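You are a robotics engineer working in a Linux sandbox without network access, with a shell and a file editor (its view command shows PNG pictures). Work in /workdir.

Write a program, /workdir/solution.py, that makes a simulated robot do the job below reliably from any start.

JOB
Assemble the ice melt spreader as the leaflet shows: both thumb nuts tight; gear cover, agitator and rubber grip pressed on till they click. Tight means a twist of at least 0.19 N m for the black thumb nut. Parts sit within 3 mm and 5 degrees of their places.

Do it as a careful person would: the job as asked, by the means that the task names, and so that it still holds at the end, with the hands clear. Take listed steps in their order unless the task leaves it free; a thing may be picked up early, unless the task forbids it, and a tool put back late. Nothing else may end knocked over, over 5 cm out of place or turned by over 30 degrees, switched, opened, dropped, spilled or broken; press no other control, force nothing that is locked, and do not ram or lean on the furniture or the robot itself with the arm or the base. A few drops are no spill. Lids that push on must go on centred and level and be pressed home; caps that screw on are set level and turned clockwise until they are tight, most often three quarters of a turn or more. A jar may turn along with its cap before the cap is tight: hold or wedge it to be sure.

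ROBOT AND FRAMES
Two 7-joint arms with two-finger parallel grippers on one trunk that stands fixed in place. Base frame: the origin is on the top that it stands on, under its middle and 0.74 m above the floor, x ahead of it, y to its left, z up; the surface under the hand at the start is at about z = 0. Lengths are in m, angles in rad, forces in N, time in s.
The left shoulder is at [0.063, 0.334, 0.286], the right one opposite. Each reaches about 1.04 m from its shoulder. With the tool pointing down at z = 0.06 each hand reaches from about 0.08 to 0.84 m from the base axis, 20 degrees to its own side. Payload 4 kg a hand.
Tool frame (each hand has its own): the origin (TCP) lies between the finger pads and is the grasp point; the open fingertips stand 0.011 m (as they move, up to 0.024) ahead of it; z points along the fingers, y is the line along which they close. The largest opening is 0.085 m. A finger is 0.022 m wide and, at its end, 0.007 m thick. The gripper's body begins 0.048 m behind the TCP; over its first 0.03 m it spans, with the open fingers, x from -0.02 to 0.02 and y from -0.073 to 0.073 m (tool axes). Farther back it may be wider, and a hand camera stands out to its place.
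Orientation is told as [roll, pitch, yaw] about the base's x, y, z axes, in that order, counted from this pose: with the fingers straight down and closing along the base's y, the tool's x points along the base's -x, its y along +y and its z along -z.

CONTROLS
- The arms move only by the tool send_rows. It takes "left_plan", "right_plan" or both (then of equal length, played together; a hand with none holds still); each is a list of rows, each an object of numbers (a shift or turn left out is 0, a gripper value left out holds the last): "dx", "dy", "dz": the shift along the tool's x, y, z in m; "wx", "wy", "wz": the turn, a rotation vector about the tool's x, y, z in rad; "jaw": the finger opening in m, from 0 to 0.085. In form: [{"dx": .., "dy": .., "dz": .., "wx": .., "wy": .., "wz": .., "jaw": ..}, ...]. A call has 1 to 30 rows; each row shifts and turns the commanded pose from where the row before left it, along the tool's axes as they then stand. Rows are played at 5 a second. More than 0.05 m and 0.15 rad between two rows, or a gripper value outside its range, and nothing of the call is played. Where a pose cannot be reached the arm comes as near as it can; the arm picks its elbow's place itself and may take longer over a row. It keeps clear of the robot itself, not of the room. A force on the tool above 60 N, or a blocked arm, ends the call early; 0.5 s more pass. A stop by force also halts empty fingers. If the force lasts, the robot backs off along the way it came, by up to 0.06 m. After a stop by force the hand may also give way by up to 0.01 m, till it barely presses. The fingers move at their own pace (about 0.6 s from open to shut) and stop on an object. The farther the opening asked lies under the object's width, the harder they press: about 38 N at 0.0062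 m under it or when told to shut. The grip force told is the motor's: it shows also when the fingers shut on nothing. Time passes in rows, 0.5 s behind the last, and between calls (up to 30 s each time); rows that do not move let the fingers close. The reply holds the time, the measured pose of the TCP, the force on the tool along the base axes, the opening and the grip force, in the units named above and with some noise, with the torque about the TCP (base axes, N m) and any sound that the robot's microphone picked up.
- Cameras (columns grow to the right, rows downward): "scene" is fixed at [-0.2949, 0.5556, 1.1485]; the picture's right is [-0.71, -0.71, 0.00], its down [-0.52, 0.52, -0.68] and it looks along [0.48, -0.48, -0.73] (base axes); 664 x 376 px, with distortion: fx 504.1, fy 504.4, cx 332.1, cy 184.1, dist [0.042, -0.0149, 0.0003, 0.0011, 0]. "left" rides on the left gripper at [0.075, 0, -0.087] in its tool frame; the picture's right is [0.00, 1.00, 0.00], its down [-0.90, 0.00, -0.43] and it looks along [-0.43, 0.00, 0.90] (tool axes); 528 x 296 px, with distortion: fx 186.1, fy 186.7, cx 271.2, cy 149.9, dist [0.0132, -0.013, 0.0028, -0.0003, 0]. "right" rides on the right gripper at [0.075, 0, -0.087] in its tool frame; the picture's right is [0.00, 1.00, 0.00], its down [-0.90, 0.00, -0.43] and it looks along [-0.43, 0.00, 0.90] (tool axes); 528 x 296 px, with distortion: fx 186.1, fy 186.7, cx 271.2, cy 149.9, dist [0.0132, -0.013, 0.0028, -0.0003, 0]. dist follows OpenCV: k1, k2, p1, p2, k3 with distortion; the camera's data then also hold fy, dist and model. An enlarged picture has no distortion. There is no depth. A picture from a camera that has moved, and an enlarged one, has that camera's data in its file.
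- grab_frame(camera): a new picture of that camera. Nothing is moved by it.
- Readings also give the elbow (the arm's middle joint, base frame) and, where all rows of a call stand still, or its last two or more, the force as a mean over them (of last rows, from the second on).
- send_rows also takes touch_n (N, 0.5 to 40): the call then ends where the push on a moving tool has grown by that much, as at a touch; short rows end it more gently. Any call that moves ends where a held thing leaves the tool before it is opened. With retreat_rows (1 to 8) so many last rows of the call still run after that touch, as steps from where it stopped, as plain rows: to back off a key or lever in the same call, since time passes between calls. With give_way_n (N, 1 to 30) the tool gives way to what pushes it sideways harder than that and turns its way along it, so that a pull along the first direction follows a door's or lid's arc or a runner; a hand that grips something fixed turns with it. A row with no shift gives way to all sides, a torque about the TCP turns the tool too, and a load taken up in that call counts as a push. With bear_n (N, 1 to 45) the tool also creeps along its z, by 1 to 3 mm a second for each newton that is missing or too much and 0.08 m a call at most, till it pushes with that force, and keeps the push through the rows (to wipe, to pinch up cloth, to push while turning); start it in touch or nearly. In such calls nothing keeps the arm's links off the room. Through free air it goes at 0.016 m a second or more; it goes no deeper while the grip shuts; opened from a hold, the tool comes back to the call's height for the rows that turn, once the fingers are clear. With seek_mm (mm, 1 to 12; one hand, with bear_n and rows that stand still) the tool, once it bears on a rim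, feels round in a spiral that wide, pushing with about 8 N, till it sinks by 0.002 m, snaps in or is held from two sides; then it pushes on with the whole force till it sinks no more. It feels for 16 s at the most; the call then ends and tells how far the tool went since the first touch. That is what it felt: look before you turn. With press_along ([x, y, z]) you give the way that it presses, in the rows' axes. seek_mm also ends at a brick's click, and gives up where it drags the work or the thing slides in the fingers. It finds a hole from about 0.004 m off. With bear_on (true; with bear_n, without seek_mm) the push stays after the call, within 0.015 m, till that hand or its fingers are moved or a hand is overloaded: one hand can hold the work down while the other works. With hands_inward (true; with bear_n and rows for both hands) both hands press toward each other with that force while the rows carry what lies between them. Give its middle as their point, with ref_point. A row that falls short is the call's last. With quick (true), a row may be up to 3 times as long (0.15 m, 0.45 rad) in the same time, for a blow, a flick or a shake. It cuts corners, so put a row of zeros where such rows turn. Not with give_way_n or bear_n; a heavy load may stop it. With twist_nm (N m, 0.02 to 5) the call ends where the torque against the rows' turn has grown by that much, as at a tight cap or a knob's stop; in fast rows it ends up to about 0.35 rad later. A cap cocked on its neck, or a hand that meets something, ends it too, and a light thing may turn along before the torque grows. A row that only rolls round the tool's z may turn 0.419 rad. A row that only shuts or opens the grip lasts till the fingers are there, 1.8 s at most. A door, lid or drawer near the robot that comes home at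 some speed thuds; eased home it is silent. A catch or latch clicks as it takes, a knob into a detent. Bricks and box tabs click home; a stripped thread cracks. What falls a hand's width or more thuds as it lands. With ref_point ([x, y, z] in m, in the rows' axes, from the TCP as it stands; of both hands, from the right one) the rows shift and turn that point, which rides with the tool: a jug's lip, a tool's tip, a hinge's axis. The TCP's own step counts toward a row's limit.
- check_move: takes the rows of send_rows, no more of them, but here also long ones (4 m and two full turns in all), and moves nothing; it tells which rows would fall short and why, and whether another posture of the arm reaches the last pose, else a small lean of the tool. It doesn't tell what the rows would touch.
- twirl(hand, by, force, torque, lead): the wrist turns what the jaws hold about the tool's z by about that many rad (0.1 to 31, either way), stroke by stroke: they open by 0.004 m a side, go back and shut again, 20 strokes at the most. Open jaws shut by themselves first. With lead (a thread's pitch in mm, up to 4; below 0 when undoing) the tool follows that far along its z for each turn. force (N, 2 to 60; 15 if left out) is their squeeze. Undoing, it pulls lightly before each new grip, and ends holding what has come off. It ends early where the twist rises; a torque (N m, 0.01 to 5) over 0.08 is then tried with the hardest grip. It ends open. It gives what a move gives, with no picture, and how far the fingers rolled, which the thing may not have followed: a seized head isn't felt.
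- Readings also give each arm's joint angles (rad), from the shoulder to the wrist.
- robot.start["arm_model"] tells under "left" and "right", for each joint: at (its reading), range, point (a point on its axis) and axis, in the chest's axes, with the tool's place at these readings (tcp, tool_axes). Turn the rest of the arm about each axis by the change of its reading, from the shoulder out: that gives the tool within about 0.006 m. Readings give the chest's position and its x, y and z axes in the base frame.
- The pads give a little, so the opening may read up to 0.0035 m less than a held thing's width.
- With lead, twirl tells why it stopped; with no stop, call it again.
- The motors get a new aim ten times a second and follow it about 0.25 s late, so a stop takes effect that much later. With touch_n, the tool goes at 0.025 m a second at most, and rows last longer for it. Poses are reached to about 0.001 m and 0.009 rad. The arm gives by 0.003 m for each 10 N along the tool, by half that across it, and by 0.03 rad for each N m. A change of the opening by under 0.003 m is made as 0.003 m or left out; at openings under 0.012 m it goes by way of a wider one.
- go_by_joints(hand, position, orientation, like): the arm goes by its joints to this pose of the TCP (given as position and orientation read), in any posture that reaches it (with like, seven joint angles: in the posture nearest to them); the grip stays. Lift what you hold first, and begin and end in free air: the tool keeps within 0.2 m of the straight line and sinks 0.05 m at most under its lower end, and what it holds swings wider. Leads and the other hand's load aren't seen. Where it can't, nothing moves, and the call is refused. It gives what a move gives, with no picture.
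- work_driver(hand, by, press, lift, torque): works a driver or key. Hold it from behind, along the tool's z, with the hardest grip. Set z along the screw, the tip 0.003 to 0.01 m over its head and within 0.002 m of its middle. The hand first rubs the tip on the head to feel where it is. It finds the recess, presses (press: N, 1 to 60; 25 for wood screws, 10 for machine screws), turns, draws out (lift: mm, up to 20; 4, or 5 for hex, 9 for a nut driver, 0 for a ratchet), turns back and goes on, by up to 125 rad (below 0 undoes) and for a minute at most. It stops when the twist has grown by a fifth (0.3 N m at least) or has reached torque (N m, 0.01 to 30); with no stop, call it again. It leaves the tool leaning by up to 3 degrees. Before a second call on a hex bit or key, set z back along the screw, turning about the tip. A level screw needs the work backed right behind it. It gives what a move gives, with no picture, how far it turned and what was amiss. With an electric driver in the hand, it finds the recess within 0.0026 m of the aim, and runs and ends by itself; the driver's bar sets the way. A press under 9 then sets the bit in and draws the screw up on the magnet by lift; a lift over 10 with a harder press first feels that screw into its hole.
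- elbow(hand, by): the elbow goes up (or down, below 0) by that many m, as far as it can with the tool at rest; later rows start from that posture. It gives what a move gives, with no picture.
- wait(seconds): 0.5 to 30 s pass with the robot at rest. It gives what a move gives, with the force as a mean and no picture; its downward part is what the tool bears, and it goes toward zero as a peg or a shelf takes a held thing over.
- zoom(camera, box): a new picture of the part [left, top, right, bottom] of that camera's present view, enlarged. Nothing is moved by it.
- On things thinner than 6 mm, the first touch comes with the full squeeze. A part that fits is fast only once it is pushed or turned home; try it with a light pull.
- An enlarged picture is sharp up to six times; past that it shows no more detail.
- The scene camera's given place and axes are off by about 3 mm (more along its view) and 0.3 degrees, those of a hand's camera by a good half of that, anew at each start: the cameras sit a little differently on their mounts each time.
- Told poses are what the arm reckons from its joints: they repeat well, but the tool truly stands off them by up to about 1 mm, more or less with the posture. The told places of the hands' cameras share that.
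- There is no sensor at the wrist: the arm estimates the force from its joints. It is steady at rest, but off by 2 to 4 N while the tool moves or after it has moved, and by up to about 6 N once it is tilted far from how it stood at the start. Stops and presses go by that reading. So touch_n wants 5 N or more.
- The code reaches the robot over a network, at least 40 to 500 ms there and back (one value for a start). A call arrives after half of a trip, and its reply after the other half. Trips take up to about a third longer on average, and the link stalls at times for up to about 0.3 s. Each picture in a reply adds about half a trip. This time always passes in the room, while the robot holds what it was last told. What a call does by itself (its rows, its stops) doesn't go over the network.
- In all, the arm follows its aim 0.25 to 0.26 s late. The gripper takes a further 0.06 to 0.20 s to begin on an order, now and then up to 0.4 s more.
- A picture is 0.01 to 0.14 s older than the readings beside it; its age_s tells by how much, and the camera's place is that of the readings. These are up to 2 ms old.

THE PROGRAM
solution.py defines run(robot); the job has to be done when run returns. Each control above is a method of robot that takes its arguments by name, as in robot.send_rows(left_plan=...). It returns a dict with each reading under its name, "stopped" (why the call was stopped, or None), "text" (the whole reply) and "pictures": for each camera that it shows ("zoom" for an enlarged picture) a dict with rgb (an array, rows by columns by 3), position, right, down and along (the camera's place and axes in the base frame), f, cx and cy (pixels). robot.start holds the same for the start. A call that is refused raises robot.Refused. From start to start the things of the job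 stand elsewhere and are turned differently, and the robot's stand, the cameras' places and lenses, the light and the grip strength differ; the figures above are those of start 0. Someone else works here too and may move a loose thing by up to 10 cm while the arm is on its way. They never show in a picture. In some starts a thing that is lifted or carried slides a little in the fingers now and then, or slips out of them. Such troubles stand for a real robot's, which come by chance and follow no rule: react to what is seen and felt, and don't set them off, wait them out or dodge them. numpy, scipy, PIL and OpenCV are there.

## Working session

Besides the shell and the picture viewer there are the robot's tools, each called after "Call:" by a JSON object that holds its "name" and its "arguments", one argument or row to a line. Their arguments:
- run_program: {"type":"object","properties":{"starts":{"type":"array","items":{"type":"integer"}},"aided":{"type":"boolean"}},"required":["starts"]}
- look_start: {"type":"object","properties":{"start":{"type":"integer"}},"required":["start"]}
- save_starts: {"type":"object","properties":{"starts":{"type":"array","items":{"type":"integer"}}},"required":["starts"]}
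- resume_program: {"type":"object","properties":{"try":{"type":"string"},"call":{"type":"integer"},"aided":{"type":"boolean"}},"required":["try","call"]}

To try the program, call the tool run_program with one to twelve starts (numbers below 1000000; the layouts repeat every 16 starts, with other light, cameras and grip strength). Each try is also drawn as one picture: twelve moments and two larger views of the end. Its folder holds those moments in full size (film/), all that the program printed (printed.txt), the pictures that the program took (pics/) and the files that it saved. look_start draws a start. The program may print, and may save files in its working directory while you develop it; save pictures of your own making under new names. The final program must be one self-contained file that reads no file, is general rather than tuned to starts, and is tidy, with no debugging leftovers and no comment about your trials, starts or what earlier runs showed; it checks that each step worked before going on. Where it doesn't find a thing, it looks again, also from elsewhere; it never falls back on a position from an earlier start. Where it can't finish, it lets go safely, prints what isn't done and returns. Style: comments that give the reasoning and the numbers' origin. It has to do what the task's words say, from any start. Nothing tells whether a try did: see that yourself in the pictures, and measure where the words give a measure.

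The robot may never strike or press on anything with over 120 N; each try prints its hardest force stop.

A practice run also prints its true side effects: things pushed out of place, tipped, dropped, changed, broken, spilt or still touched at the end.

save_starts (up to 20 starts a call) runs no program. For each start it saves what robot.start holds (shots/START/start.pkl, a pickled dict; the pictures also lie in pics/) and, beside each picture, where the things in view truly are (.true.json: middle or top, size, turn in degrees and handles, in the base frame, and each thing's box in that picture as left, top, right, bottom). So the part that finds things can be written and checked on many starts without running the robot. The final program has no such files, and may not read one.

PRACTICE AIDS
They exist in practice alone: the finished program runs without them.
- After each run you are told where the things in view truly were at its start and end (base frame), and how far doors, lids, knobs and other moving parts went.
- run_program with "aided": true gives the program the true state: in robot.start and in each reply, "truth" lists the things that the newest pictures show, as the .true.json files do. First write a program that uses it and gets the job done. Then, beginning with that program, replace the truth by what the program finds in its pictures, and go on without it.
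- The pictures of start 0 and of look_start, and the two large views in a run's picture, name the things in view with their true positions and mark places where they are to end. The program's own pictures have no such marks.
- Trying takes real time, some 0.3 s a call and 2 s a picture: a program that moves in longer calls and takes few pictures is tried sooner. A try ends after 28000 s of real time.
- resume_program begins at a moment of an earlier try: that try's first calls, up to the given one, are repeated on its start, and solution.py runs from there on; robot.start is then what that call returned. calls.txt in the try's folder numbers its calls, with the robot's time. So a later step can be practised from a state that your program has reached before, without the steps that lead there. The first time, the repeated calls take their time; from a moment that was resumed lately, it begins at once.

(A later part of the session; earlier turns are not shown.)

```bash
cd /workdir && cat src/g_search.py
```

```text
# ---------------------------------------------------------------- finding things on the table

# Colours as log(red / green), log(blue / green) and log(green), each less the table's own value, which
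# takes out a camera's cast and gain. Black, grey and white count as one, since shading mixes them up.
COLOURS = {'table': [(0, 0, 0.1), (0, 0, -0.5)], 'wood': [(0.13, -0.09, -0.25)], 'blue': [(-0.42, 0.6, -0.9)],
           'yellow': [(0.17, -0.75, -0.1)], 'orange': [(0.52, -0.26, -0.3)], 'red': [(0.8, 0, -0.9)],
           'plain': [(-0.02, 0.08, -1.2), (-0.05, 0.16, -0.5), (-0.03, 0.14, 0.1)]}

ANY_WAY = (4 * MM,) * 3 + (0.12,) * 3       # the freedom of a fit to a part that has fallen


def colour_masks(view, table):
    """For each colour the pixels that have it. table holds points that mostly show the bare top."""
    logs = np.log(view.rgb.astype(np.float32) + 8)
    tint = logs[..., [0, 2, 1]] - logs[..., [1, 1, 1]] * (1, 1, 0)
    x, y = np.round(view.project(table[view.clear(table)])).astype(int).T
    tint -= np.median(tint[y, x], axis=0) if len(x) else 0
    distances = [np.min([np.linalg.norm((tint - sample) * (1, 1, 0.2), axis=2) for sample in samples], axis=0)
                 for samples in COLOURS.values()]
    nearest = np.argmin(distances, axis=0)
    masks = {name: np.uint8(nearest == i) for i, name in enumerate(COLOURS)}
    # Where blue blends into the table's beige, the pixels look grey.
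    masks['plain'][cv2.dilate(masks['blue'], np.ones((5, 5))) > 0] = 0
    # The sieve's ribs are too thin to show a colour, but they are darker than the gaps between them.
    masks['mesh'] = np.uint8(cv2.morphologyEx(logs[..., 1], cv2.MORPH_BLACKHAT, np.ones((9, 9))) > 0.3)
    return masks


def hull(pixels):
    return cv2.convexHull(np.float32(pixels))


def centroid(outline):
    moments = cv2.moments(outline)
    return np.array([moments['m10'], moments['m01']]) / max(moments['m00'], 1e-6)


def patches(mask):
    """The convex outlines of a mask's patches; small gaps are closed, as those between a sieve's ribs."""
    count, labels, stats, _ = cv2.connectedComponentsWithStats(cv2.morphologyEx(mask, cv2.MORPH_CLOSE, np.ones((3, 3))))
    corners = np.array([(0.5, 0), (-0.5, 0), (0, 0.5), (0, -0.5)])[:, None]
    return [hull(np.vstack(np.argwhere(labels == i)[:, ::-1] + corners)) for i in range(1, count) if stats[i, 4] > 12]


def placings(view, patch, thing, rests):
    """Poses in which the thing's mark would cover this patch, with the shares of overlap, the best first."""
    found, area, mark = [], cv2.contourArea(patch), thing.mark()
    for rest in rests:
        for angle in thing.spins(rest):
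            T = turn(z=angle) @ rest
            middle = apply(T, mark).mean(0)
            spot = view.on_level(centroid(patch), middle[2])[0]
            T = shift(*spot - middle) @ T
            outline = hull(view.project(apply(T, mark)))
            if not (thing.fallen or 0.25 < area / cv2.contourArea(outline) < 4):
                break
            T = shift(*spot - view.on_level(centroid(outline), middle[2])[0]) @ T
            outline = outline + np.float32(centroid(patch) - centroid(outline))
            common = cv2.intersectConvexConvex(outline, patch)[0]
            found.append((common / (area + cv2.contourArea(outline) - common), T))
    return sorted(found, key=FIRST, reverse=True)


class Table:
    """The two hands, and the things that they have found."""

    def __init__(self, robot):
        self.robot, self.room = robot, Room()
        self.hands = [Hand(robot, name, self.room) for name in ('left', 'right')]
        self.hands[0].other, self.hands[1].other = self.hands[::-1]
        self.body, self.parts = Body('spreader body', body_shape(), 'blue', 360), part_list()
        self.holder, self.rest = Loose('spindle holder', holder_shape(), 'wood', 90), Loose('crank rest', rest_shape(), 'wood', 360)
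        self.leaflet, self.trunk = Thing('spreader leaflet', leaflet_shape(), 20 * MM), Thing('trunk', trunk_shape(), 10 * MM)
        self.trunk.pose = np.eye(4)
        self.room.things += [self.body, *self.parts, self.holder, self.rest, self.leaflet, self.trunk]

    def mounted(self):
        return [part for part in self.parts if part.fitted is not None]

    def assembly(self, without=None):
        return Group([(self.body.shape, np.eye(4))] + [(p.shape, p.fitted) for p in self.mounted() if p is not without])

    def set_body(self, T):
        self.body.pose = T
        for part in self.mounted():
            part.pose = T @ part.fitted

    def known(self):
        astray = self.mounted() if self.body.lost else []
        return [thing for thing in self.room.things
                if thing.pose is not None and not getattr(thing, 'lost', False) and thing not in astray]

    def around(self, thing, point):
        """The other things that may hide what lies at this point."""
        return [(other.shape, other.pose) for other in self.known()
                if other is not thing and norm(other.centre() - point) < other.radius + 0.15]

    def top(self, grow=0.0):
        """Points on the table's top, which is 1.3 m wide and 0.86 m deep, before and beside the leaflet."""
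        points = [(x, y, 0) for x in np.arange(-0.68 - grow, 0.05 + grow, 0.03) for y in np.arange(-0.6 - grow, 0.61 + grow, 0.03)]
        return apply(self.leaflet.pose, [p for p in points if p[0] < -0.1 or abs(p[1]) > 0.23])

    def find_leaflet(self):
        """The leaflet is the one tall thing on the table and stands at its far edge, before the wall."""
        shape = self.leaflet.shape
        face = np.array([(-95 + 143 * s, y, 3 + 261 * s) for s in np.linspace(0.05, 0.95, 12) for y in range(-195, 196, 26)]) * MM
        guesses = [turn(z=angle * DEG) @ shift(x, y) for angle in range(-72, 73, 4)
                   for x in np.arange(0.3, 0.9, 0.125) for y in np.arange(-0.5, 0.51, 0.125)]
        for attempt in range(3):
            views = [hand.look() for hand in self.hands] + [View(self.hands[0].call('grab_frame', camera='scene')['pictures']['scene'])]
            found = []
            for _, T in sweep(views, shape, guesses, grid(0.09, 0.015), 0.015, keep=15):
                spins = [spun(T, angle * DEG, T[:3, 3]) for angle in range(-2, 3)]
                score, T = sweep(views, shape, spins, grid(0.016, 0.004), 0.004)[0]
                # Planks and table edges also make long lines, but only print has edges in all directions.
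                busy = [0.0]
                for view in views:
                    x, y = np.round(view.project(apply(T, face)[view.clear(apply(T, face))])).astype(int).T
                    busy += list(view.slopes(0.015 / view.pixel(T[:3, 3]))[:, y, x].min(0))
                found.append((score * min(1, np.percentile(busy, 30) / 0.035), T))
            score, T = max(found, key=FIRST)
            say(f'leaflet {score:.2f}', against(self.leaflet, T))  # DEV
            if score > 0.36 - 0.03 * attempt:
                self.leaflet.pose, self.room.wall = T, T @ shift(0.12)
                return
            # Up and toward its own shoulder a hand meets nothing, and it sees more of the table.
            for hand in self.hands:
                hand.move(shift(*0.06 * (unit((hand.arm.shoulder - hand.tool[:3, 3]) * (1, 1, 0)) + UP)) @ hand.aim)
        raise Trouble('the leaflet is not to be seen')

    def missing(self):
        """The things that are to be looked for, the largest first: they may hold or mimic smaller ones."""
        return sorted([thing for thing in self.room.things if getattr(thing, 'lost', False)], key=lambda thing: -thing.radius)

    def right_way_round(self, thing, shape, views, T, others):
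        """Of the pose T and its look-alike, the one that the pictures so far have favoured in sum."""
        twin = thing.twin(T)
        if twin is not None:
            twin = locate(views, shape, twin, thing.freedom(), thing.fit_frame, 4 * MM, (0.0,), others)[1]
            thing.lead += support(views, shape, T, others)[0] - support(views, shape, twin, others)[0]
            say(f'  flip lead {thing.lead:.2f}', against(thing, T))  # DEV
        T, thing.lead = twin if thing.lead < 0 else T, abs(thing.lead)
        return T

    def confirm(self, hand, thing, guesses):
        """Tries the guesses on an enlarged picture, and takes the thing as found if one of them fits."""
        shape = self.assembly() if thing is self.body else thing.shape
        others = self.around(thing, thing.centre(guesses[0]))
        if hand.camera(hand.tool, hand.width).clear(apply(guesses[0], thing.outline), others).mean() < 0.5:
            return
        views = [hand.look(np.vstack([apply(T, shape.outline()) for T in guesses]), 10 * MM)]
        found = sweep(views, shape, guesses, grid(12 * MM, 2 * MM), 2 * MM, others, 5)
        share, T = best_fit(views, shape, [T for _, T in found], thing.freedom(), thing.fit_frame, others, 4 * MM)
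        # The fit may have caught on edges next to the right ones, so its surroundings are tried too.
        if 0.4 < share < 0.85:
            spins = np.arange(-6, 7) * 1.5 * MM / thing.radius
            share, T = locate(views, shape, T, thing.freedom(), thing.fit_frame, 9 * MM, spins, others)
        note('find ' + thing.name, share, T, T, views, shape, others)  # DEV
        (say if share > 0.55 else log)(f'  {thing.name.split()[-1]} {share:.2f}', against(thing, T))  # DEV
        if share > thing.plain:
            thing.lost, thing.fallen, thing.lead = False, False, 0.0
            thing.pose = self.right_way_round(thing, shape, views, T, others)
            if thing is self.body:
                self.set_body(thing.pose)

    def on_table(self, view, spot):
        """Whether a spot in the view is on the table, near enough to be judged, and not on the leaflet."""
        return (cv2.pointPolygonTest(hull(self.top()[:, :2]), spot[:2], True) > -0.1 and norm(spot - view.eye) < 0.7
                and view.clear(spot[None], [(self.leaflet.shape, self.leaflet.pose)])[0])

    def scan(self, hand):
        """Looks for the missing things where the hand's camera shows patches of their colours."""
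        hand.calibrate()
        view = hand.look()
        note('scan', 0, np.eye(4), np.eye(4), [view], Shape(), [])  # DEV
        seen = {colour: patches(mask) for colour, mask in colour_masks(view, self.top()).items() if colour != 'table'}
        if self.body.lost and self.mounted():
            # The parts on it hide its colour, so it is looked for by its edges, around where it stood.
            spins = [spun(self.body.pose, angle, self.body.centre()) for angle in np.arange(60) * 6 * DEG]
            self.confirm(hand, self.body, [T for _, T in sweep([view], self.assembly(), spins, grid(0.12, 6 * MM), 6 * MM)])
        for thing in [thing for thing in self.missing() if not thing.fallen]:
            taken = [hull(view.project(apply(other.pose, other.outline))) for other in self.known()
                     if (other is not self.rest or thing.colour != 'red') and view.clear(other.centre()[None])[0]]
            free = [patch for patch in seen[thing.colour]
                    if all(cv2.pointPolygonTest(outline, centroid(patch), False) < 0 for outline in taken)]
            options = []
            for found in filter(None, (placings(view, patch, thing, thing.rests()) for patch in free)):
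                # A small mark tells nothing of the heading, so all poses that do fairly well are kept.
                least = max(0.4, (found[0][0] - 0.12) * (thing.mark() is thing.outline))
                if found[0][0] > least and self.on_table(view, apply(found[0][1], thing.mark()).mean(0)):
                    options.append((found[0][0], [T for overlap, T in found if overlap > least]))
            for _, guesses in sorted(options, key=FIRST, reverse=True)[:3]:
                if thing.lost:
                    self.confirm(hand, thing, guesses)
        # The spindle's steel mirrors the table, so it is looked for in its holder.
        if self.parts[0].lost and not self.holder.lost and view.clear(self.holder.centre()[None])[0]:
            self.confirm(hand, self.parts[0], [self.holder.pose @ upright(0, 0, angle * DEG, 5 * MM) for angle in range(0, 30, 5)])
        for part in [thing for thing in self.missing() if thing.fallen][:1]:
            self.scan_for_fallen(view, part)

    # -- parts that may lie any way up

    def unexplained(self, view, part):
        """The patches of a part's colour that no known thing accounts for; all things have some grey."""
        mask = colour_masks(view, self.top())[part.colour]
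        alike = [(other.shape, other.pose) for other in self.known()
                 if part.colour in ('plain', 'mesh') or getattr(other, 'colour', part.colour) == part.colour]
        for solid in (apply(T, solid) for shape, T in alike + view.screens[:1] for solid in shape.solids()):
            if apply(inv(view.pose), solid)[:, 2].min() > 5 * MM:
                outline = np.int32(hull(view.project(solid)))
                cv2.fillConvexPoly(mask, outline, 0)
                cv2.polylines(mask, [outline], True, 0, 1 + int(5 * MM * view.f / view.eye[2]))
        return patches(mask)

    def under(self, view, patch, others):
        """The height of the first thing that the line of sight through the patch meets."""
        ray = np.linspace(view.eye, view.on_level(centroid(patch), 0)[0], 200)
        return max([0.0] + [z for shape, T in others for z in ray[shape.distance(apply(inv(T), ray)) == 0, 2]])

    def look_around(self, part, rim, border):
        """Close pictures, from two sides, of a fallen part whose patch has this rim."""
        spot, options, views = rim.mean(0), [], []
        points = np.vstack([rim, spot + grid(border, border / 2)])
        for hand, yaw, height in itertools.product(self.hands, np.arange(8) * np.pi / 4, (0.05, 0.11, 0.17)):
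            T = upright(*spot[:2], yaw, spot[2] + 2 * part.radius + height) @ DOWN
            q, camera = hand.arm.solve(T, 0.2), hand.camera(T, hand.width)
            if q is not None and hand.clearance(q, hand.width, avoid=hand.other.shoulder) > 0.02:
                options.append((height + 1 - camera.clear(points, self.around(part, spot)).mean(), hand, T, q, camera.eye))

        def cost(option):
            plain, hand, _, q, eye = option
            alike = sum(max(0.7 - norm(unit(eye - spot) - unit(view.eye - spot)), 0) for view in views)
            return plain + alike + 0.03 * norm(q - hand.q)

        for _ in range(min(4, len(options))):
            options.sort(key=cost)
            _, hand, T, _, _ = options.pop(0)
            with contextlib.suppress(Trouble):
                if len(views) < 2:
                    hand.travel(T)
                    hand.calibrate()
                    views.append(hand.look(rim, border))
        return views

    def fit_fallen(self, part, views, spot):
        """The pose, any way up, that fits the part best to the patch at this spot, if there is a patch."""
        others, guesses, whole = self.around(part, spot), [], part.mark() is part.outline
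        for view in views:
            pixel = view.project(spot)
            for patch in sorted(self.unexplained(view, part), key=lambda patch: cv2.pointPolygonTest(patch, pixel, True))[-1:]:
                levels = {0.0, self.under(view, patch, others)}
                guesses.append(placings(view, patch, part, [raised(rest, z) for rest in part.tumbles() for z in levels]))
        if not guesses:
            return None
        guesses = max(guesses, key=lambda found: found[0][0])
        # The less of it shows its colour, the farther off may a guess be.
        shifts = grid(8 * MM + whole * part.radius * (1 - guesses[0][0]), 2.5 * MM)
        fits = [T for _, T in sweep(views, part.shape, [T for _, T in guesses[:600 if whole else None]], shifts, 2.5 * MM, others, 20)]
        # A fit may catch on a highlight beside the right edge, so each is also tried tipped a little.
        tips, shifts = grid(8 * DEG, 4 * DEG, np.eye(3)), grid(4.5 * MM, 1.5 * MM, np.eye(3))
        for keep in (8, 3, 1):
            for T in list(fits):
                near = sweep(views, part.shape, [nudge(T, (0, 0, 0, *tip), part.fit_frame(T)) for tip in tips], shifts, 1.5 * MM, others, 2)
                fits += [refine(views, part.shape, T, ANY_WAY, part.fit_frame(T), others, 4 * MM) for _, T in near]
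            fits = sorted(fits, key=lambda T: evidence(views, part.shape, T, others), reverse=True)[:keep]
        return fits[0]

    def scan_for_fallen(self, view, part):
        """Tries the patches near where the part fell. One picture tells its height only to 7 mm, and chance
        has many poses to choose from, so a fit has to hold in two."""
        spots = []
        for patch in self.unexplained(view, part):
            rim = view.on_level(patch[:, 0], 0.015 + self.under(view, patch, self.around(part, part.centre())))
            size = cdist(rim, rim).max()
            if 12 * MM < size < 3.5 * part.radius and self.on_table(view, rim.mean(0)):
                spots.append((norm(rim.mean(0) - part.centre()), rim, max(2 * part.radius - size, 0) + 15 * MM))
        for _, rim, border in sorted(spots, key=FIRST)[:3]:
            views, others = self.look_around(part, rim, border), self.around(part, rim.mean(0))
            T = self.fit_fallen(part, views, rim.mean(0))
            if T is None:
                continue
            # The camera's place errs by up to a millimetre from posture to posture.
            shares = [best_fit([close], part.shape, [T], (MM, MM, MM, 0, 0, 0), part.fit_frame, others)[0] for close in views]
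            note('fallen ' + part.name, min(shares), T, shift(*rim.mean(0)), views, part.shape, others)  # DEV
            say(f'  shares {f1(shares, 1, 2)} lean {lean(T) / DEG:.0f} roll {roll(T) / DEG:.0f} low {apply(T, part.corners)[:, 2].min() / MM:.1f} at {f1(part.centre(T), n=0)}')  # DEV
            if min(shares) > part.plain - 0.12:
                T = T if part.period else T @ turn(z=-roll(T))
                usual = shift(*(part.centre(T) - part.centre(part.lying(T))) * (1, 1, 0)) @ part.lying(T)
                part.fallen = part.tipped(T) > 8 * DEG or norm(part.centre(usual) - part.centre(T)) > 3 * MM
                part.pose = T if part.fallen else refine(views, part.shape, usual, part.freedom(), part.fit_frame(usual), others)
                part.lost, part.lead = False, 0.0
                return

    # -- searching

    def covered(self, hand, T, points):
        """Which points the hand's camera would see well, with the tool at T."""
        camera = hand.camera(T, hand.width, hand.load())
        near = np.linalg.norm((points - camera.eye)[:, :2], axis=1) < 0.8 * camera.eye[2]
        return near & camera.inside(camera.project(points), 25) & camera.clear(points)

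    def search(self, wanted, near):
        """Looks from place to place till the wanted things are found, first around the point near."""
        points = self.top()
        interest = 1 / (1 + (np.linalg.norm(points - near, axis=1) / (0.15 if len(wanted) < 3 else 0.6)) ** 2)
        for hand in self.hands:
            seen = self.covered(hand, hand.tool, points)
            if interest[seen].sum() > 0.1 * interest.sum() and hand.tool[2, 3] > 0.2 and any(thing.lost for thing in wanted):
                self.scan(hand)
                interest[seen] *= 0.25
        places = []
        for hand, spot, yaw in itertools.product(self.hands, grid(0.6, 0.12) + (0.39, 0, 0.3), np.arange(4) * np.pi / 2):
            T = shift(*spot) @ turn(z=yaw) @ DOWN
            q = hand.arm.solve(T, 0.3) if any(thing.lost for thing in wanted) else None
            if q is not None and hand.clearance(q, hand.width, load=hand.held and (hand.held, hand.hold)) > 0.04:
                places.append((hand, T, q, self.covered(hand, T, points)))
        for _ in range(10):
            if not places or not any(thing.lost for thing in wanted):
                break
            # A hand that holds a part is left at rest if the other one can do as well.
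            worth = [interest[seen].sum() / (4 + norm(q - hand.q) + strain(hand, q) + 6 * bool(hand.held)) for hand, _, q, seen in places]
            hand, T, _, seen = places.pop(int(np.argmax(worth)))
            try:
                hand.travel(T)
            except Trouble:
                continue
            log('lookout', hand.name, f1(T[:3, 3], n=0), f'{heading(T @ DOWN) / DEG:.0f}')  # DEV
            self.scan(hand)
            interest[seen] *= 0.25

    def find(self, things):
        """Makes sure that these things are found. If one stays missing, it may have been knocked over, or
        another may have been taken for it."""
        for thing, doubt in itertools.product(things, (False, True)):
            if thing.lost:
                near = apply(self.leaflet.pose, (-0.35, 0, 0)) if thing.pose is None else thing.centre()
                for other in self.parts if doubt else []:
                    other.lost |= other.fitted is None and all(hand.held is not other for hand in self.hands)
                if doubt and thing in self.parts and thing.pose is not None:
                    thing.fall()
                # The spindle is found by its holder, and the crank's rest may have been moved along with it.
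                self.holder.lost |= thing is self.parts[0]
                self.rest.lost |= thing is self.parts[1]
                self.search([thing], near * (1, 1, 0))
            if thing.lost and doubt:
                raise Trouble(f'the {thing.name} is not to be found')
```

```bash
cd /workdir && cat src/h_plan.py; sed -n 1,250p src/i_steps.py
```

```text
# ---------------------------------------------------------------- choosing hands and grasps

HOVER = 0.09        # the hand's height over a grasp when it takes its first close look
EASY, AWKWARD = 2.5, 3.5        # costs of a plan; a hand that leans by 30 degrees costs 2


class Planner(Table):
    """Finds the ways in which the parts can be moved without the hands touching anything else."""

    def __init__(self, robot):
        super().__init__(robot)
        self.passages = {}
        self.mishaps = collections.Counter()        # by hand and part; a hand that has failed costs more

    def over_seat(self, part, seat):
        """How far above its seat a part hangs clear of all that stands under it."""
        own, below = apply(seat, part.outline), self.assembly(part).outline()
        near = cdist(below[:, :2], own[:, :2]).min(1) < 20 * MM
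        return max(below[near, 2].max() - own[:, 2].min(), part.guides[0]) + 12 * MM

    def passage(self, hand, T, height, jaw, skip, swing=0.0):
        """A cost for going down to the tool pose T from this height above it, and for rolling to and fro
        there by swing; infinite without room."""
        key = (hand, skip, round(height, 3), round(jaw, 3), (np.round(T, 4) + 0.0).tobytes())
        if key not in self.passages:
            q = hand.arm.solve(T, 0.2)
            room = -1 if q is None else hand.line_clearance([raised(T, height), T], jaw, [skip])
            for angle in (swing, -swing) if swing and room >= 0 else ():
                room = min(room, *(hand.clearance(posture, jaw + 8 * MM, [skip], avoid=hand.other.shoulder)
                                   - (abs(posture[6]) > 2.7) for posture in hand.arm.rolled(q, angle)))
            self.passages[key] = np.inf if room < 0 else strain(hand, q) + max(0.0, 1 - room / 0.008)
        return self.passages[key]

    def take_cost(self, hand, part, T, grasp):
        return self.passage(hand, T @ grasp.pose, HOVER, part.opening(grasp), part)

    def best_seat(self, hand, part, grasp):
        """Of the part's equal seats, the one that the hand reaches best with this grasp, and its cost."""
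        height, jaw = self.over_seat(part, part.seat) + 5 * MM, grasp.width + 6 * MM
        return min(((self.passage(hand, self.body.pose @ seat @ grasp.pose, height, jaw, part, part.swing), seat)
                    for seat in part.seats()), key=FIRST)

    def nearest_seat(self, part):
        return min(part.seats(), key=lambda seat: norm(rotvec(inv(self.body.pose @ seat) @ part.pose)))

    def plan(self, part, T, limit=np.inf):
        """The cost, the hand and the grasp with which the part goes best to its seat, from the pose T if given."""
        best = (limit, None, None)
        for grasp, hand in itertools.product(sorted(part.grasps(), key=lambda grasp: grasp.cost), self.hands):
            cost = grasp.cost + self.mishaps[hand, part]
            if cost < best[0] and grasp.fits:
                cost += 0 if T is None else 0.5 * self.take_cost(hand, part, T, grasp)
                if cost < best[0]:
                    best = min(best, (cost + self.best_seat(hand, part, grasp)[0], hand, grasp), key=FIRST)
        return best

    def free_spots(self, part):
        """Empty places on the table between the things on it, first those that both hands reach well."""
        known = [thing for thing in self.room.things if thing.pose is not None]
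        table = hull([thing.centre()[:2] for thing in known] + [point[:2] for point in self.top(-0.1)])
        spots = []
        for x, y, _ in grid(0.36, 0.04) + (0.4, 0, 0):
            others = [thing for thing in known if thing is not part]
            room = min(thing.shape.distance(apply(inv(thing.pose), [(x, y, 0.01), (x, y, 0.1)])).min() for thing in others)
            if room > part.radius + 0.012 and cv2.pointPolygonTest(table, (x, y), False) > 0:
                spots.append((np.hypot(x - 0.4, y) - 3 * min(room - part.radius, 0.05), np.array([x, y, 0])))
        return [spot for _, spot in sorted(spots, key=FIRST)]

    def takes(self, part, T, grasps):
        """The few best ways (cost, hand, grasp) to take the part from the pose T."""
        takes = [(grasp.cost + self.mishaps[hand, part] + self.take_cost(hand, part, T, grasp), hand, grasp)
                 for grasp in grasps for hand in self.hands]
        return sorted([take for take in takes if take[0] < np.inf], key=FIRST)[:6]

    def put_downs(self, part, takes, rest):
        """For each free spot, the ways (cost, hand, grasp, pose) to put the part down there after these
        takes, so that it lies as it does at the pose rest."""
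        for spot in self.free_spots(part)[:25] if takes else []:
            options = []
            for angle in np.arange(12) * 30 * DEG:
                T = shift(*spot) @ turn(z=angle) @ shift(*-part.centre(rest) * (1, 1, 0)) @ rest
                options.append((*min(((c + self.take_cost(h, part, T, g), h, g) for c, h, g in takes), key=FIRST), T))
            yield sorted([option for option in options if option[0] < np.inf], key=FIRST)

    def detour(self, part, limit):
        """A hand, a grasp and a place to put the part down, from where it goes in at a cost below limit."""
        for options in self.put_downs(part, self.takes(part, part.pose, part.grasps()), part.lying(part.pose)):
            for _, hand, grasp, T in options[:12 if part.period or not part.stands else 1]:
                if self.plan(part, T, limit)[1]:
                    return hand, grasp, T
        return None

    def righting(self, part):
        """A hand, a grasp and a place to put a fallen part down, so that it lies as usual or nearer to that.
        Where it doesn't yet, a hand has to have room for the next turn."""
        self.passages.clear()
        for rest in part.stages(part.pose):
            takes, final = self.takes(part, part.pose, part.turning(part.pose, rest)), part.tipped(rest) < 0.6
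            onward = [] if final or not takes else [grasp for stage in part.stages(rest)[:-1] for grasp in part.turning(rest, stage)]
            for _, hand, grasp, T in itertools.chain.from_iterable(itertools.islice(self.put_downs(part, takes, rest), 8)):
                if final or self.takes(part, T, onward):
                    return hand, grasp, T
        raise Trouble(f'no hand can right the {part.name}')

    def hardest(self, T, limit):
        """The highest cost of putting any part in, if the bare body stood at T."""
        home, poses, worst = self.body.pose, [part.pose for part in self.parts], 0
        self.body.pose = T
        self.passages.clear()
        for part in self.parts:
            worst = max(worst, self.plan(part, None, limit)[0]) if worst < limit else worst
            part.fitted, part.pose = part.seat, T @ part.seat
        for part, before in zip(self.parts, poses):
            part.fitted, part.pose = None, before
        self.body.pose = home
        self.passages.clear()
        return worst

    def better_stand(self):
        """A hand, a grasp and a pose to push the bare body to, if it stands so close to an arm that a
        part is awkward to put in. The smallest push that helps is taken."""
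        body, others = self.body, [thing for thing in self.known() if thing is not self.body]
        cost = self.hardest(body.pose, 9)
        if cost < AWKWARD:
            return None
        takes = [(grasp.cost + self.passage(hand, body.pose @ grasp.pose, HOVER, body.opening(grasp), None), hand, grasp)
                 for grasp in body.grasps() for hand in self.hands]
        pushes = itertools.product(grid(45 * MM, 15 * MM), np.array([0, -25, 25, -50, 50]) * DEG)
        best = None
        for offset, angle in sorted(pushes, key=lambda push: norm(push[0]) + 0.03 * abs(push[1])):
            T = shift(*offset) @ spun(body.pose, angle, body.centre())
            swept = np.vstack([apply(between(body.pose, T, share), body.outline) for share in (0.3, 0.6, 1)])
            if cost > EASY and min(thing.shape.distance(apply(inv(thing.pose), swept)).min() for thing in others) > 10 * MM:
                effort, hand, grasp = min(((c + self.take_cost(h, body, T, g), h, g) for c, h, g in takes), key=FIRST)
                found = self.hardest(T, cost - 0.5) if effort < np.inf else cost
                if found < cost - 0.5:
                    cost, best = found, (hand, grasp, T)
        say('stand', cost, best and (best[0].name, f1((best[2] - body.pose)[:2, 3]), wrap(heading(best[2]) - heading(body.pose)) / DEG))  # DEV
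        return best


# ---------------------------------------------------------------- taking a part and putting it in

DITHER = [np.array([np.cos(2.4 * i), np.sin(2.4 * i), 0]) * 0.4 * MM * np.sqrt(max(i - 1, 0)) for i in range(11)]
PITCH = 1.25 * MM   # the studs are M8
TIGHT = 0.23        # N m: the 0.19 asked for, and the noise in the mean of three readings


class Bench(Planner):
    """The assembling of the spreader."""

    def __init__(self, robot):
        super().__init__(robot)
        self.busy = self.hands[0]       # the hand that has worked last

    # -- measuring the assembly

    def fit_body(self, views, radius=5 * MM, without=None):
        """Finds the assembly anew in close views. The table's height is free, as each posture errs."""
        shape, others = self.assembly(without), [(without.shape, without.pose)] if without else []
        freedom = np.array([3 * MM, 3 * MM, 0.5 * MM, 0.002, 0.002, 0.03])
        level = upright(*self.body.pose[:2, 3], heading(self.body.pose))
        # It shows three quarters of its edges as a rule. With fewer, it may have been pushed farther.
        share, T = 0, level
        for radius, spins in ((radius, np.array([0, -1, 1]) * radius / 0.1), (30 * MM, np.arange(-8, 9) * 3 * DEG)):
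            if share < 0.68:
                found = locate(views, shape, level, freedom, lambda T: T @ shift(z=0.06), radius, spins, others)
                share, T = found if found[0] > share + 0.05 else (share, T)
        note('body', share, T, level, views, shape, others)  # DEV
        # Close pictures may show little more than the part in the hand, and then they prove nothing.
        latest, count = support(views[-2:], shape, T, others)
        if share < SURE or (count > 50 and latest < SURE):
            self.body.lost = True
            raise Trouble('the spreader body is not where it was')
        self.set_body(T)

    def look_at_body(self, hand, point):
        """A picture of the whole assembly, and a closer one of the place around point."""
        outline = apply(self.body.pose, self.assembly().outline())
        return [hand.look(outline, 5 * MM), hand.look(point, 30 * MM)]

    def fit_spindle(self, views):
        """The spindle stands loose in its bushing, so its lean is measured for itself."""
        spindle = self.parts[0]
        others = [(self.assembly(spindle), self.body.pose)]
        pivot = self.body.pose @ shift(z=30 * MM)
        fits = []
        for x, y in grid(0.05, 0.025)[:, :2] if len(self.mounted()) < 3 else [(0, 0)]:
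            guess = nudge(self.body.pose @ spindle.seat, (0, 0, 0, x, y, 0), pivot)
            T = refine(views, spindle.shape, guess, (0.2 * MM, 0.2 * MM, 0.3 * MM, 0.02, 0.02, 0), pivot, others)
            fits.append((support(views, spindle.shape, T, others)[0], T))
        share, T = max(fits, key=lambda fit: fit[0])
        note('spindle', share, T, self.body.pose @ spindle.seat, views, spindle.shape, others, (0, 0, 0.117))  # DEV
        if share > SURE:
            spindle.pose, spindle.fitted = T, inv(self.body.pose) @ T

    # -- taking

    def fit_part(self, part, views, radius):
        spins = np.array([0, -1, 1]) * radius / 0.08 if part.period or lean(part.pose) > 0.1 else (0.0,)
        others = self.around(part, part.centre())
        share, T = locate(views, part.shape, part.pose, part.freedom(), part.fit_frame, radius, spins, others)
        note(part.name, share, T, part.pose, views, part.shape, others)  # DEV
        if support(views[-1:], part.shape, T, others)[0] < SURE:
            part.lost = True
            raise Trouble(f'the {part.name} is not where it was')
        part.pose = T
        # Closer by, the fingers hide the ends by which a part differs from its look-alike.
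        if radius > 10 * MM and part.fitted is None:
            part.pose = self.right_way_round(part, part.shape, views, T, others)
            if part.pose is not T:
                raise Trouble(f'the {part.name} lies the other way round')

    def grip(self, hand, part, grasp):
        """Goes down on a part, looking at it from three heights, and shuts the fingers on it."""
        hand.travel(raised(part.pose @ grasp.pose, HOVER), [part.pose @ grasp.pose])
        views = []
        for height, radius in ((HOVER, 14 * MM), (0.035, 4 * MM), (0.0, 2 * MM)):
            if height == HOVER:
                hand.calibrate()
                hand.jaws(part.opening(grasp))
            elif height > 0:
                hand.reach(raised(part.pose @ grasp.pose, height))
            else:
                hand.reach(part.pose @ grasp.pose, step=4 * MM, within=0.8 * MM)
            views = views[-1:] + [hand.look(apply(part.pose, part.outline), radius + 4 * MM)]
            self.fit_part(part, views, radius)
        hand.jaws(max(grasp.width - 9 * MM, 0))
        say(f'width {hand.width / MM:.1f} of {grasp.width / MM:.1f}')  # DEV
        if not hand.jaw + 1.2 * MM < hand.width < grasp.width + 3 * MM:
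            part.lost = True
            raise Trouble(f'the {part.name} is not between the fingers')

    def take(self, hand, part, grasp):
        """Grips a part and finds how it sits in the fingers."""
        self.grip(hand, part, grasp)
        # The fingers bring what they grip to their middle, and it still stands as high as before.
        hold = inv(hand.tool) @ part.pose
        part.pose = hand.tool @ shift(y=-(hold @ grasp.pose)[1, 3]) @ hold
        hand.held, hand.hold, hand.grasp, part.fitted = part, inv(hand.tool) @ part.pose, grasp, None
        views = [hand.look(apply(part.pose, part.outline), 5 * MM).bare()]
        T = refine(views, hand.held_shape(), part.pose, (1 * MM, 1 * MM, 0.1 * MM, 0.01, 0.01, 0.05), part.fit_frame(part.pose),
                   self.around(part, part.centre()))
        note('gripped', support(views, hand.held_shape(), T, self.around(part, part.centre()))[0], T, part.pose, views, hand.held_shape(), self.around(part, part.centre()), axes=hand.tool)  # DEV
        hand.hold = hand.first_hold = inv(hand.tool) @ T

    def lift(self, hand):
        hand.move(raised(hand.aim, 0.02), step=5 * MM)
        hand.move(raised(hand.aim, HOVER - 0.02))

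    def fit_hold(self, hand, views=()):
        """Measures how the part sits in the fingers. One camera cannot tell a shift along its line of
        sight, so the fit keeps to the hold known so far unless the part has plainly slid or swung down."""
        part = hand.held
        hand.settle()
        known, shape = hand.tool @ hand.first_hold, hand.held_shape()
        views = [view.bare() for view in (hand.look(apply(known, part.outline), 10 * MM), *views)]
        others = [(self.assembly(), self.body.pose)]
        pads = hand.tool @ shift(z=fingertip(hand.width) - 5 * MM)
        frame = shift(*pads[:3, 3])
        freedom = (0.3 * MM, 0.3 * MM, 1.5 * MM, 0.02, 0.02, 0.04)
        down = unit(pads[2, 1] * pads[:3, 1] - UP)
        swings = [nudge(known, (0, 0, 0, 0, angle, 0), pads) for angle in np.arange(-7, 8) * 3 * DEG]
        slid = sweep(views[:1], shape, swings, np.arange(-8, 22)[:, None] * MM * down, 1.5 * MM, others)
        fits = [refine(views, shape, T, freedom, frame, others) for _, T in [(0, known)] + slid]
        shares = [support(views, shape, T, others)[0] for T in fits]
        best = int(np.argmax(np.array(shares) + 0.1 * (np.arange(len(fits)) == 0)))
        note('hold' + ' SLID' * (best > 0), shares[best], fits[best], known, views, shape, others, axes=hand.tool)  # DEV
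        if shares[best] < SURE:
            raise Askew(f'the {part.name} is askew in the fingers')
        part.pose, hand.hold = fits[best], inv(hand.tool) @ fits[best]
        if best > 0:
            hand.first_hold = hand.hold

    # -- putting in

    def target(self, part, seat):
        """The point on the assembly that the part meets first."""
        return apply(self.body.pose, seat[:3, 3] + part.guides[0] * UP + 24 * MM * UP * (part.name == 'gear cover'))

    def viewpoint(self, hand, part, seat):
        """A pose near the one over the seat from which the camera sees past the part in the hand."""
        over = raised(self.body.pose @ seat @ inv(hand.hold), self.over_seat(part, seat))
        spot = self.target(part, seat)
        ring = spot + grid(12 * MM, 4 * MM)
        toward = unit((spot - hand.camera(over, hand.width).eye) * (1, 1, 0))
        across = np.cross(UP, toward)
        options = []
        for ahead, side, up in itertools.product((0, 0.02, 0.04, 0.06, 0.08), (0, -0.03, 0.03), (0.005, 0.03, 0.06)):
            T = shift(*(ahead * toward + side * across + up * UP)) @ over
            seen = hand.camera(T, hand.width, hand.load()).clear(ring).mean()
            options.append((0.3 * (1 - seen) + ahead + 1.5 * abs(side) + up, T))
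        for _, T in sorted(options, key=lambda option: option[0]):
            q = hand.arm.solve(T, 0.15)
            if q is not None and hand.clearance(q, hand.width, load=(part, hand.hold)) > 4 * MM:
                return T
        raise Trouble(f'there is no room to look at the place of the {part.name}')

    def bring(self, hand, part, seat):
        """Carries the part to a little above its first guide, measuring both on the way."""
        hand.travel(self.viewpoint(hand, part, seat), [self.body.pose @ seat @ inv(hand.hold)])
        self.fit_hold(hand)
        if not part.usable(hand.hold):
            raise Askew(f'the {part.name} has slid in the fingers')
        views = self.look_at_body(hand, self.target(part, seat))
        self.fit_body(views, 12 * MM)
        if part.on_spindle:
            self.fit_spindle(views)
        hand.reach(raised(self.body.pose @ seat @ inv(hand.hold), self.over_seat(part, seat)))
        if self.over_seat(part, seat) > part.guides[0] + 0.03:
            hand.reach(raised(self.body.pose @ seat @ inv(hand.hold), part.guides[0] + 0.02))
        views += self.look_at_body(hand, self.target(part, seat))
        self.fit_body(views, 2 * MM)
        if part.on_spindle:
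            self.fit_spindle(views)

    def sight(self, hand):
        """Measures the assembly and the part in the same pictures, so that the camera's errors drop out."""
        part = hand.held
        hand.settle()
        views = [hand.look(apply(self.body.pose, self.assembly().outline()), 5 * MM),
                 hand.look(apply(part.pose, part.outline), 20 * MM)]
        self.fit_body(views, 2 * MM)
        self.fit_hold(hand, views)

    def height(self, hand, seat):
        """How far the part in the hand is above its seat."""
        return hand.held.pose[2, 3] - (self.body.pose @ seat)[2, 3]

    def lower(self, hand, depth, force=6, step=1.5 * MM):
        """Goes down by depth or till the part touches. Tells whether it touched."""
        return bool(hand.move(raised(hand.aim, -depth), step=step, touch_n=force)['stopped'])

    def goal(self, part, seat, guide):
        """The part's pose where it meets this guide; the first may be the top of the leaning spindle."""
        T = raised(self.body.pose @ seat, guide)
        if part.on_spindle and guide == part.guides[0]:
            T[:2, 3] = apply(self.parts[0].pose, (0, 0, 117 * MM))[:2]
        return T

    def show(self, hand, part, seat, guide, label):  # DEV
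        G = self.goal(part, seat, guide); B = self.body.pose[:3, :3]  # DEV
        say(f'{label} h {self.height(hand, seat) / MM:.1f} off {f1(((part.pose - G)[:3, 3] @ B)[:2])} rot {f1(rotvec(part.pose @ inv(G)) @ B, 1 / DEG)}')  # DEV

    def pass_guide(self, hand, part, seat, guide):
        """Brings the part past a guide. Where it lands on it, it is lifted and tried a little aside."""
        # The spindle's chamfer finds a hole from 1.5 mm off, so the tries may lie farther apart there.
        spread = 2.5 if part.on_spindle and guide == part.guides[0] else 1
        for attempt, aside in enumerate(DITHER):
            goal = shift(*spread * aside) @ self.goal(part, seat, guide)
            hand.reach(raised(goal, 2.5 * MM) @ inv(hand.hold), step=3 * MM, point=hand.hold[:3, 3], within=0.4 * MM)
            touched = self.lower(hand, 2.5 * MM + min(4.5 * MM, guide), force=6 + 2 * (attempt > 1), step=0.8 * MM)
            self.show(hand, part, seat, guide, f'  {guide / MM:.0f} ' + ('touch' if touched else 'free'))  # DEV
            # A nut does not slip over its stud: its thread starts at the very top.
            if isinstance(part, Nut) or self.height(hand, seat) < guide - 2.5 * MM:
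                return
            if attempt % 3 == 0:
                self.sight(hand)
                self.show(hand, part, seat, guide, '  seen')  # DEV
        part.lead = 0.0     # it may be the wrong way round after all
        raise Trouble(f'the {part.name} does not go on')

    def hook_on(self, hand, cover, seat):
        """The cover's skirt has 0.3 mm of play on the gearbox, less than the arm can aim. So it is tipped
        by 3 degrees, its low corner is hooked over the gearbox's and drawn against it, which lines the two
        up, and then it is swung level."""
        for side in (-1, 1) * 3:
            out = unit(np.array([-1.0, side, 0]))       # the crank's gear keeps the spindle from leaning to +x
            tip = turn(*np.cross(UP, out) * 3 * DEG)
            start, *moves = (raised(self.body.pose @ seat, height * MM) @ shift(*out * aside * MM) @ T @ inv(hand.hold)
                             for height, aside, T in ((11, 1.7, tip), (5.2, 1.7, tip), (5.2, -1, tip), (1.5, -1, np.eye(4))))
            hand.reach(start, step=3 * MM, point=hand.hold[:3, 3], within=0.5 * MM, force=18)
            for T in moves:
                hand.move(T, step=0.6 * MM, still=1, touch_n=16)
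            self.show(hand, cover, seat, 6 * MM, '  hooked')  # DEV
            if cover.clicked or self.height(hand, seat) < 4.4 * MM:
                return
            hand.move(raised(hand.aim, 7 * MM), step=2 * MM)
            self.sight(hand)
        raise Trouble(f'the {cover.name} does not go on')

    def put_in(self, hand, part, seat):
        """Threads the part over its guides."""
        self.bring(hand, part, seat)
        for guide in part.guides:
            if self.height(hand, seat) > guide + 0.03:
                self.lower(hand, self.height(hand, seat) - guide - 8 * MM, step=3 * MM)
                self.sight(hand)
                self.show(hand, part, seat, guide, '  seen')  # DEV
```

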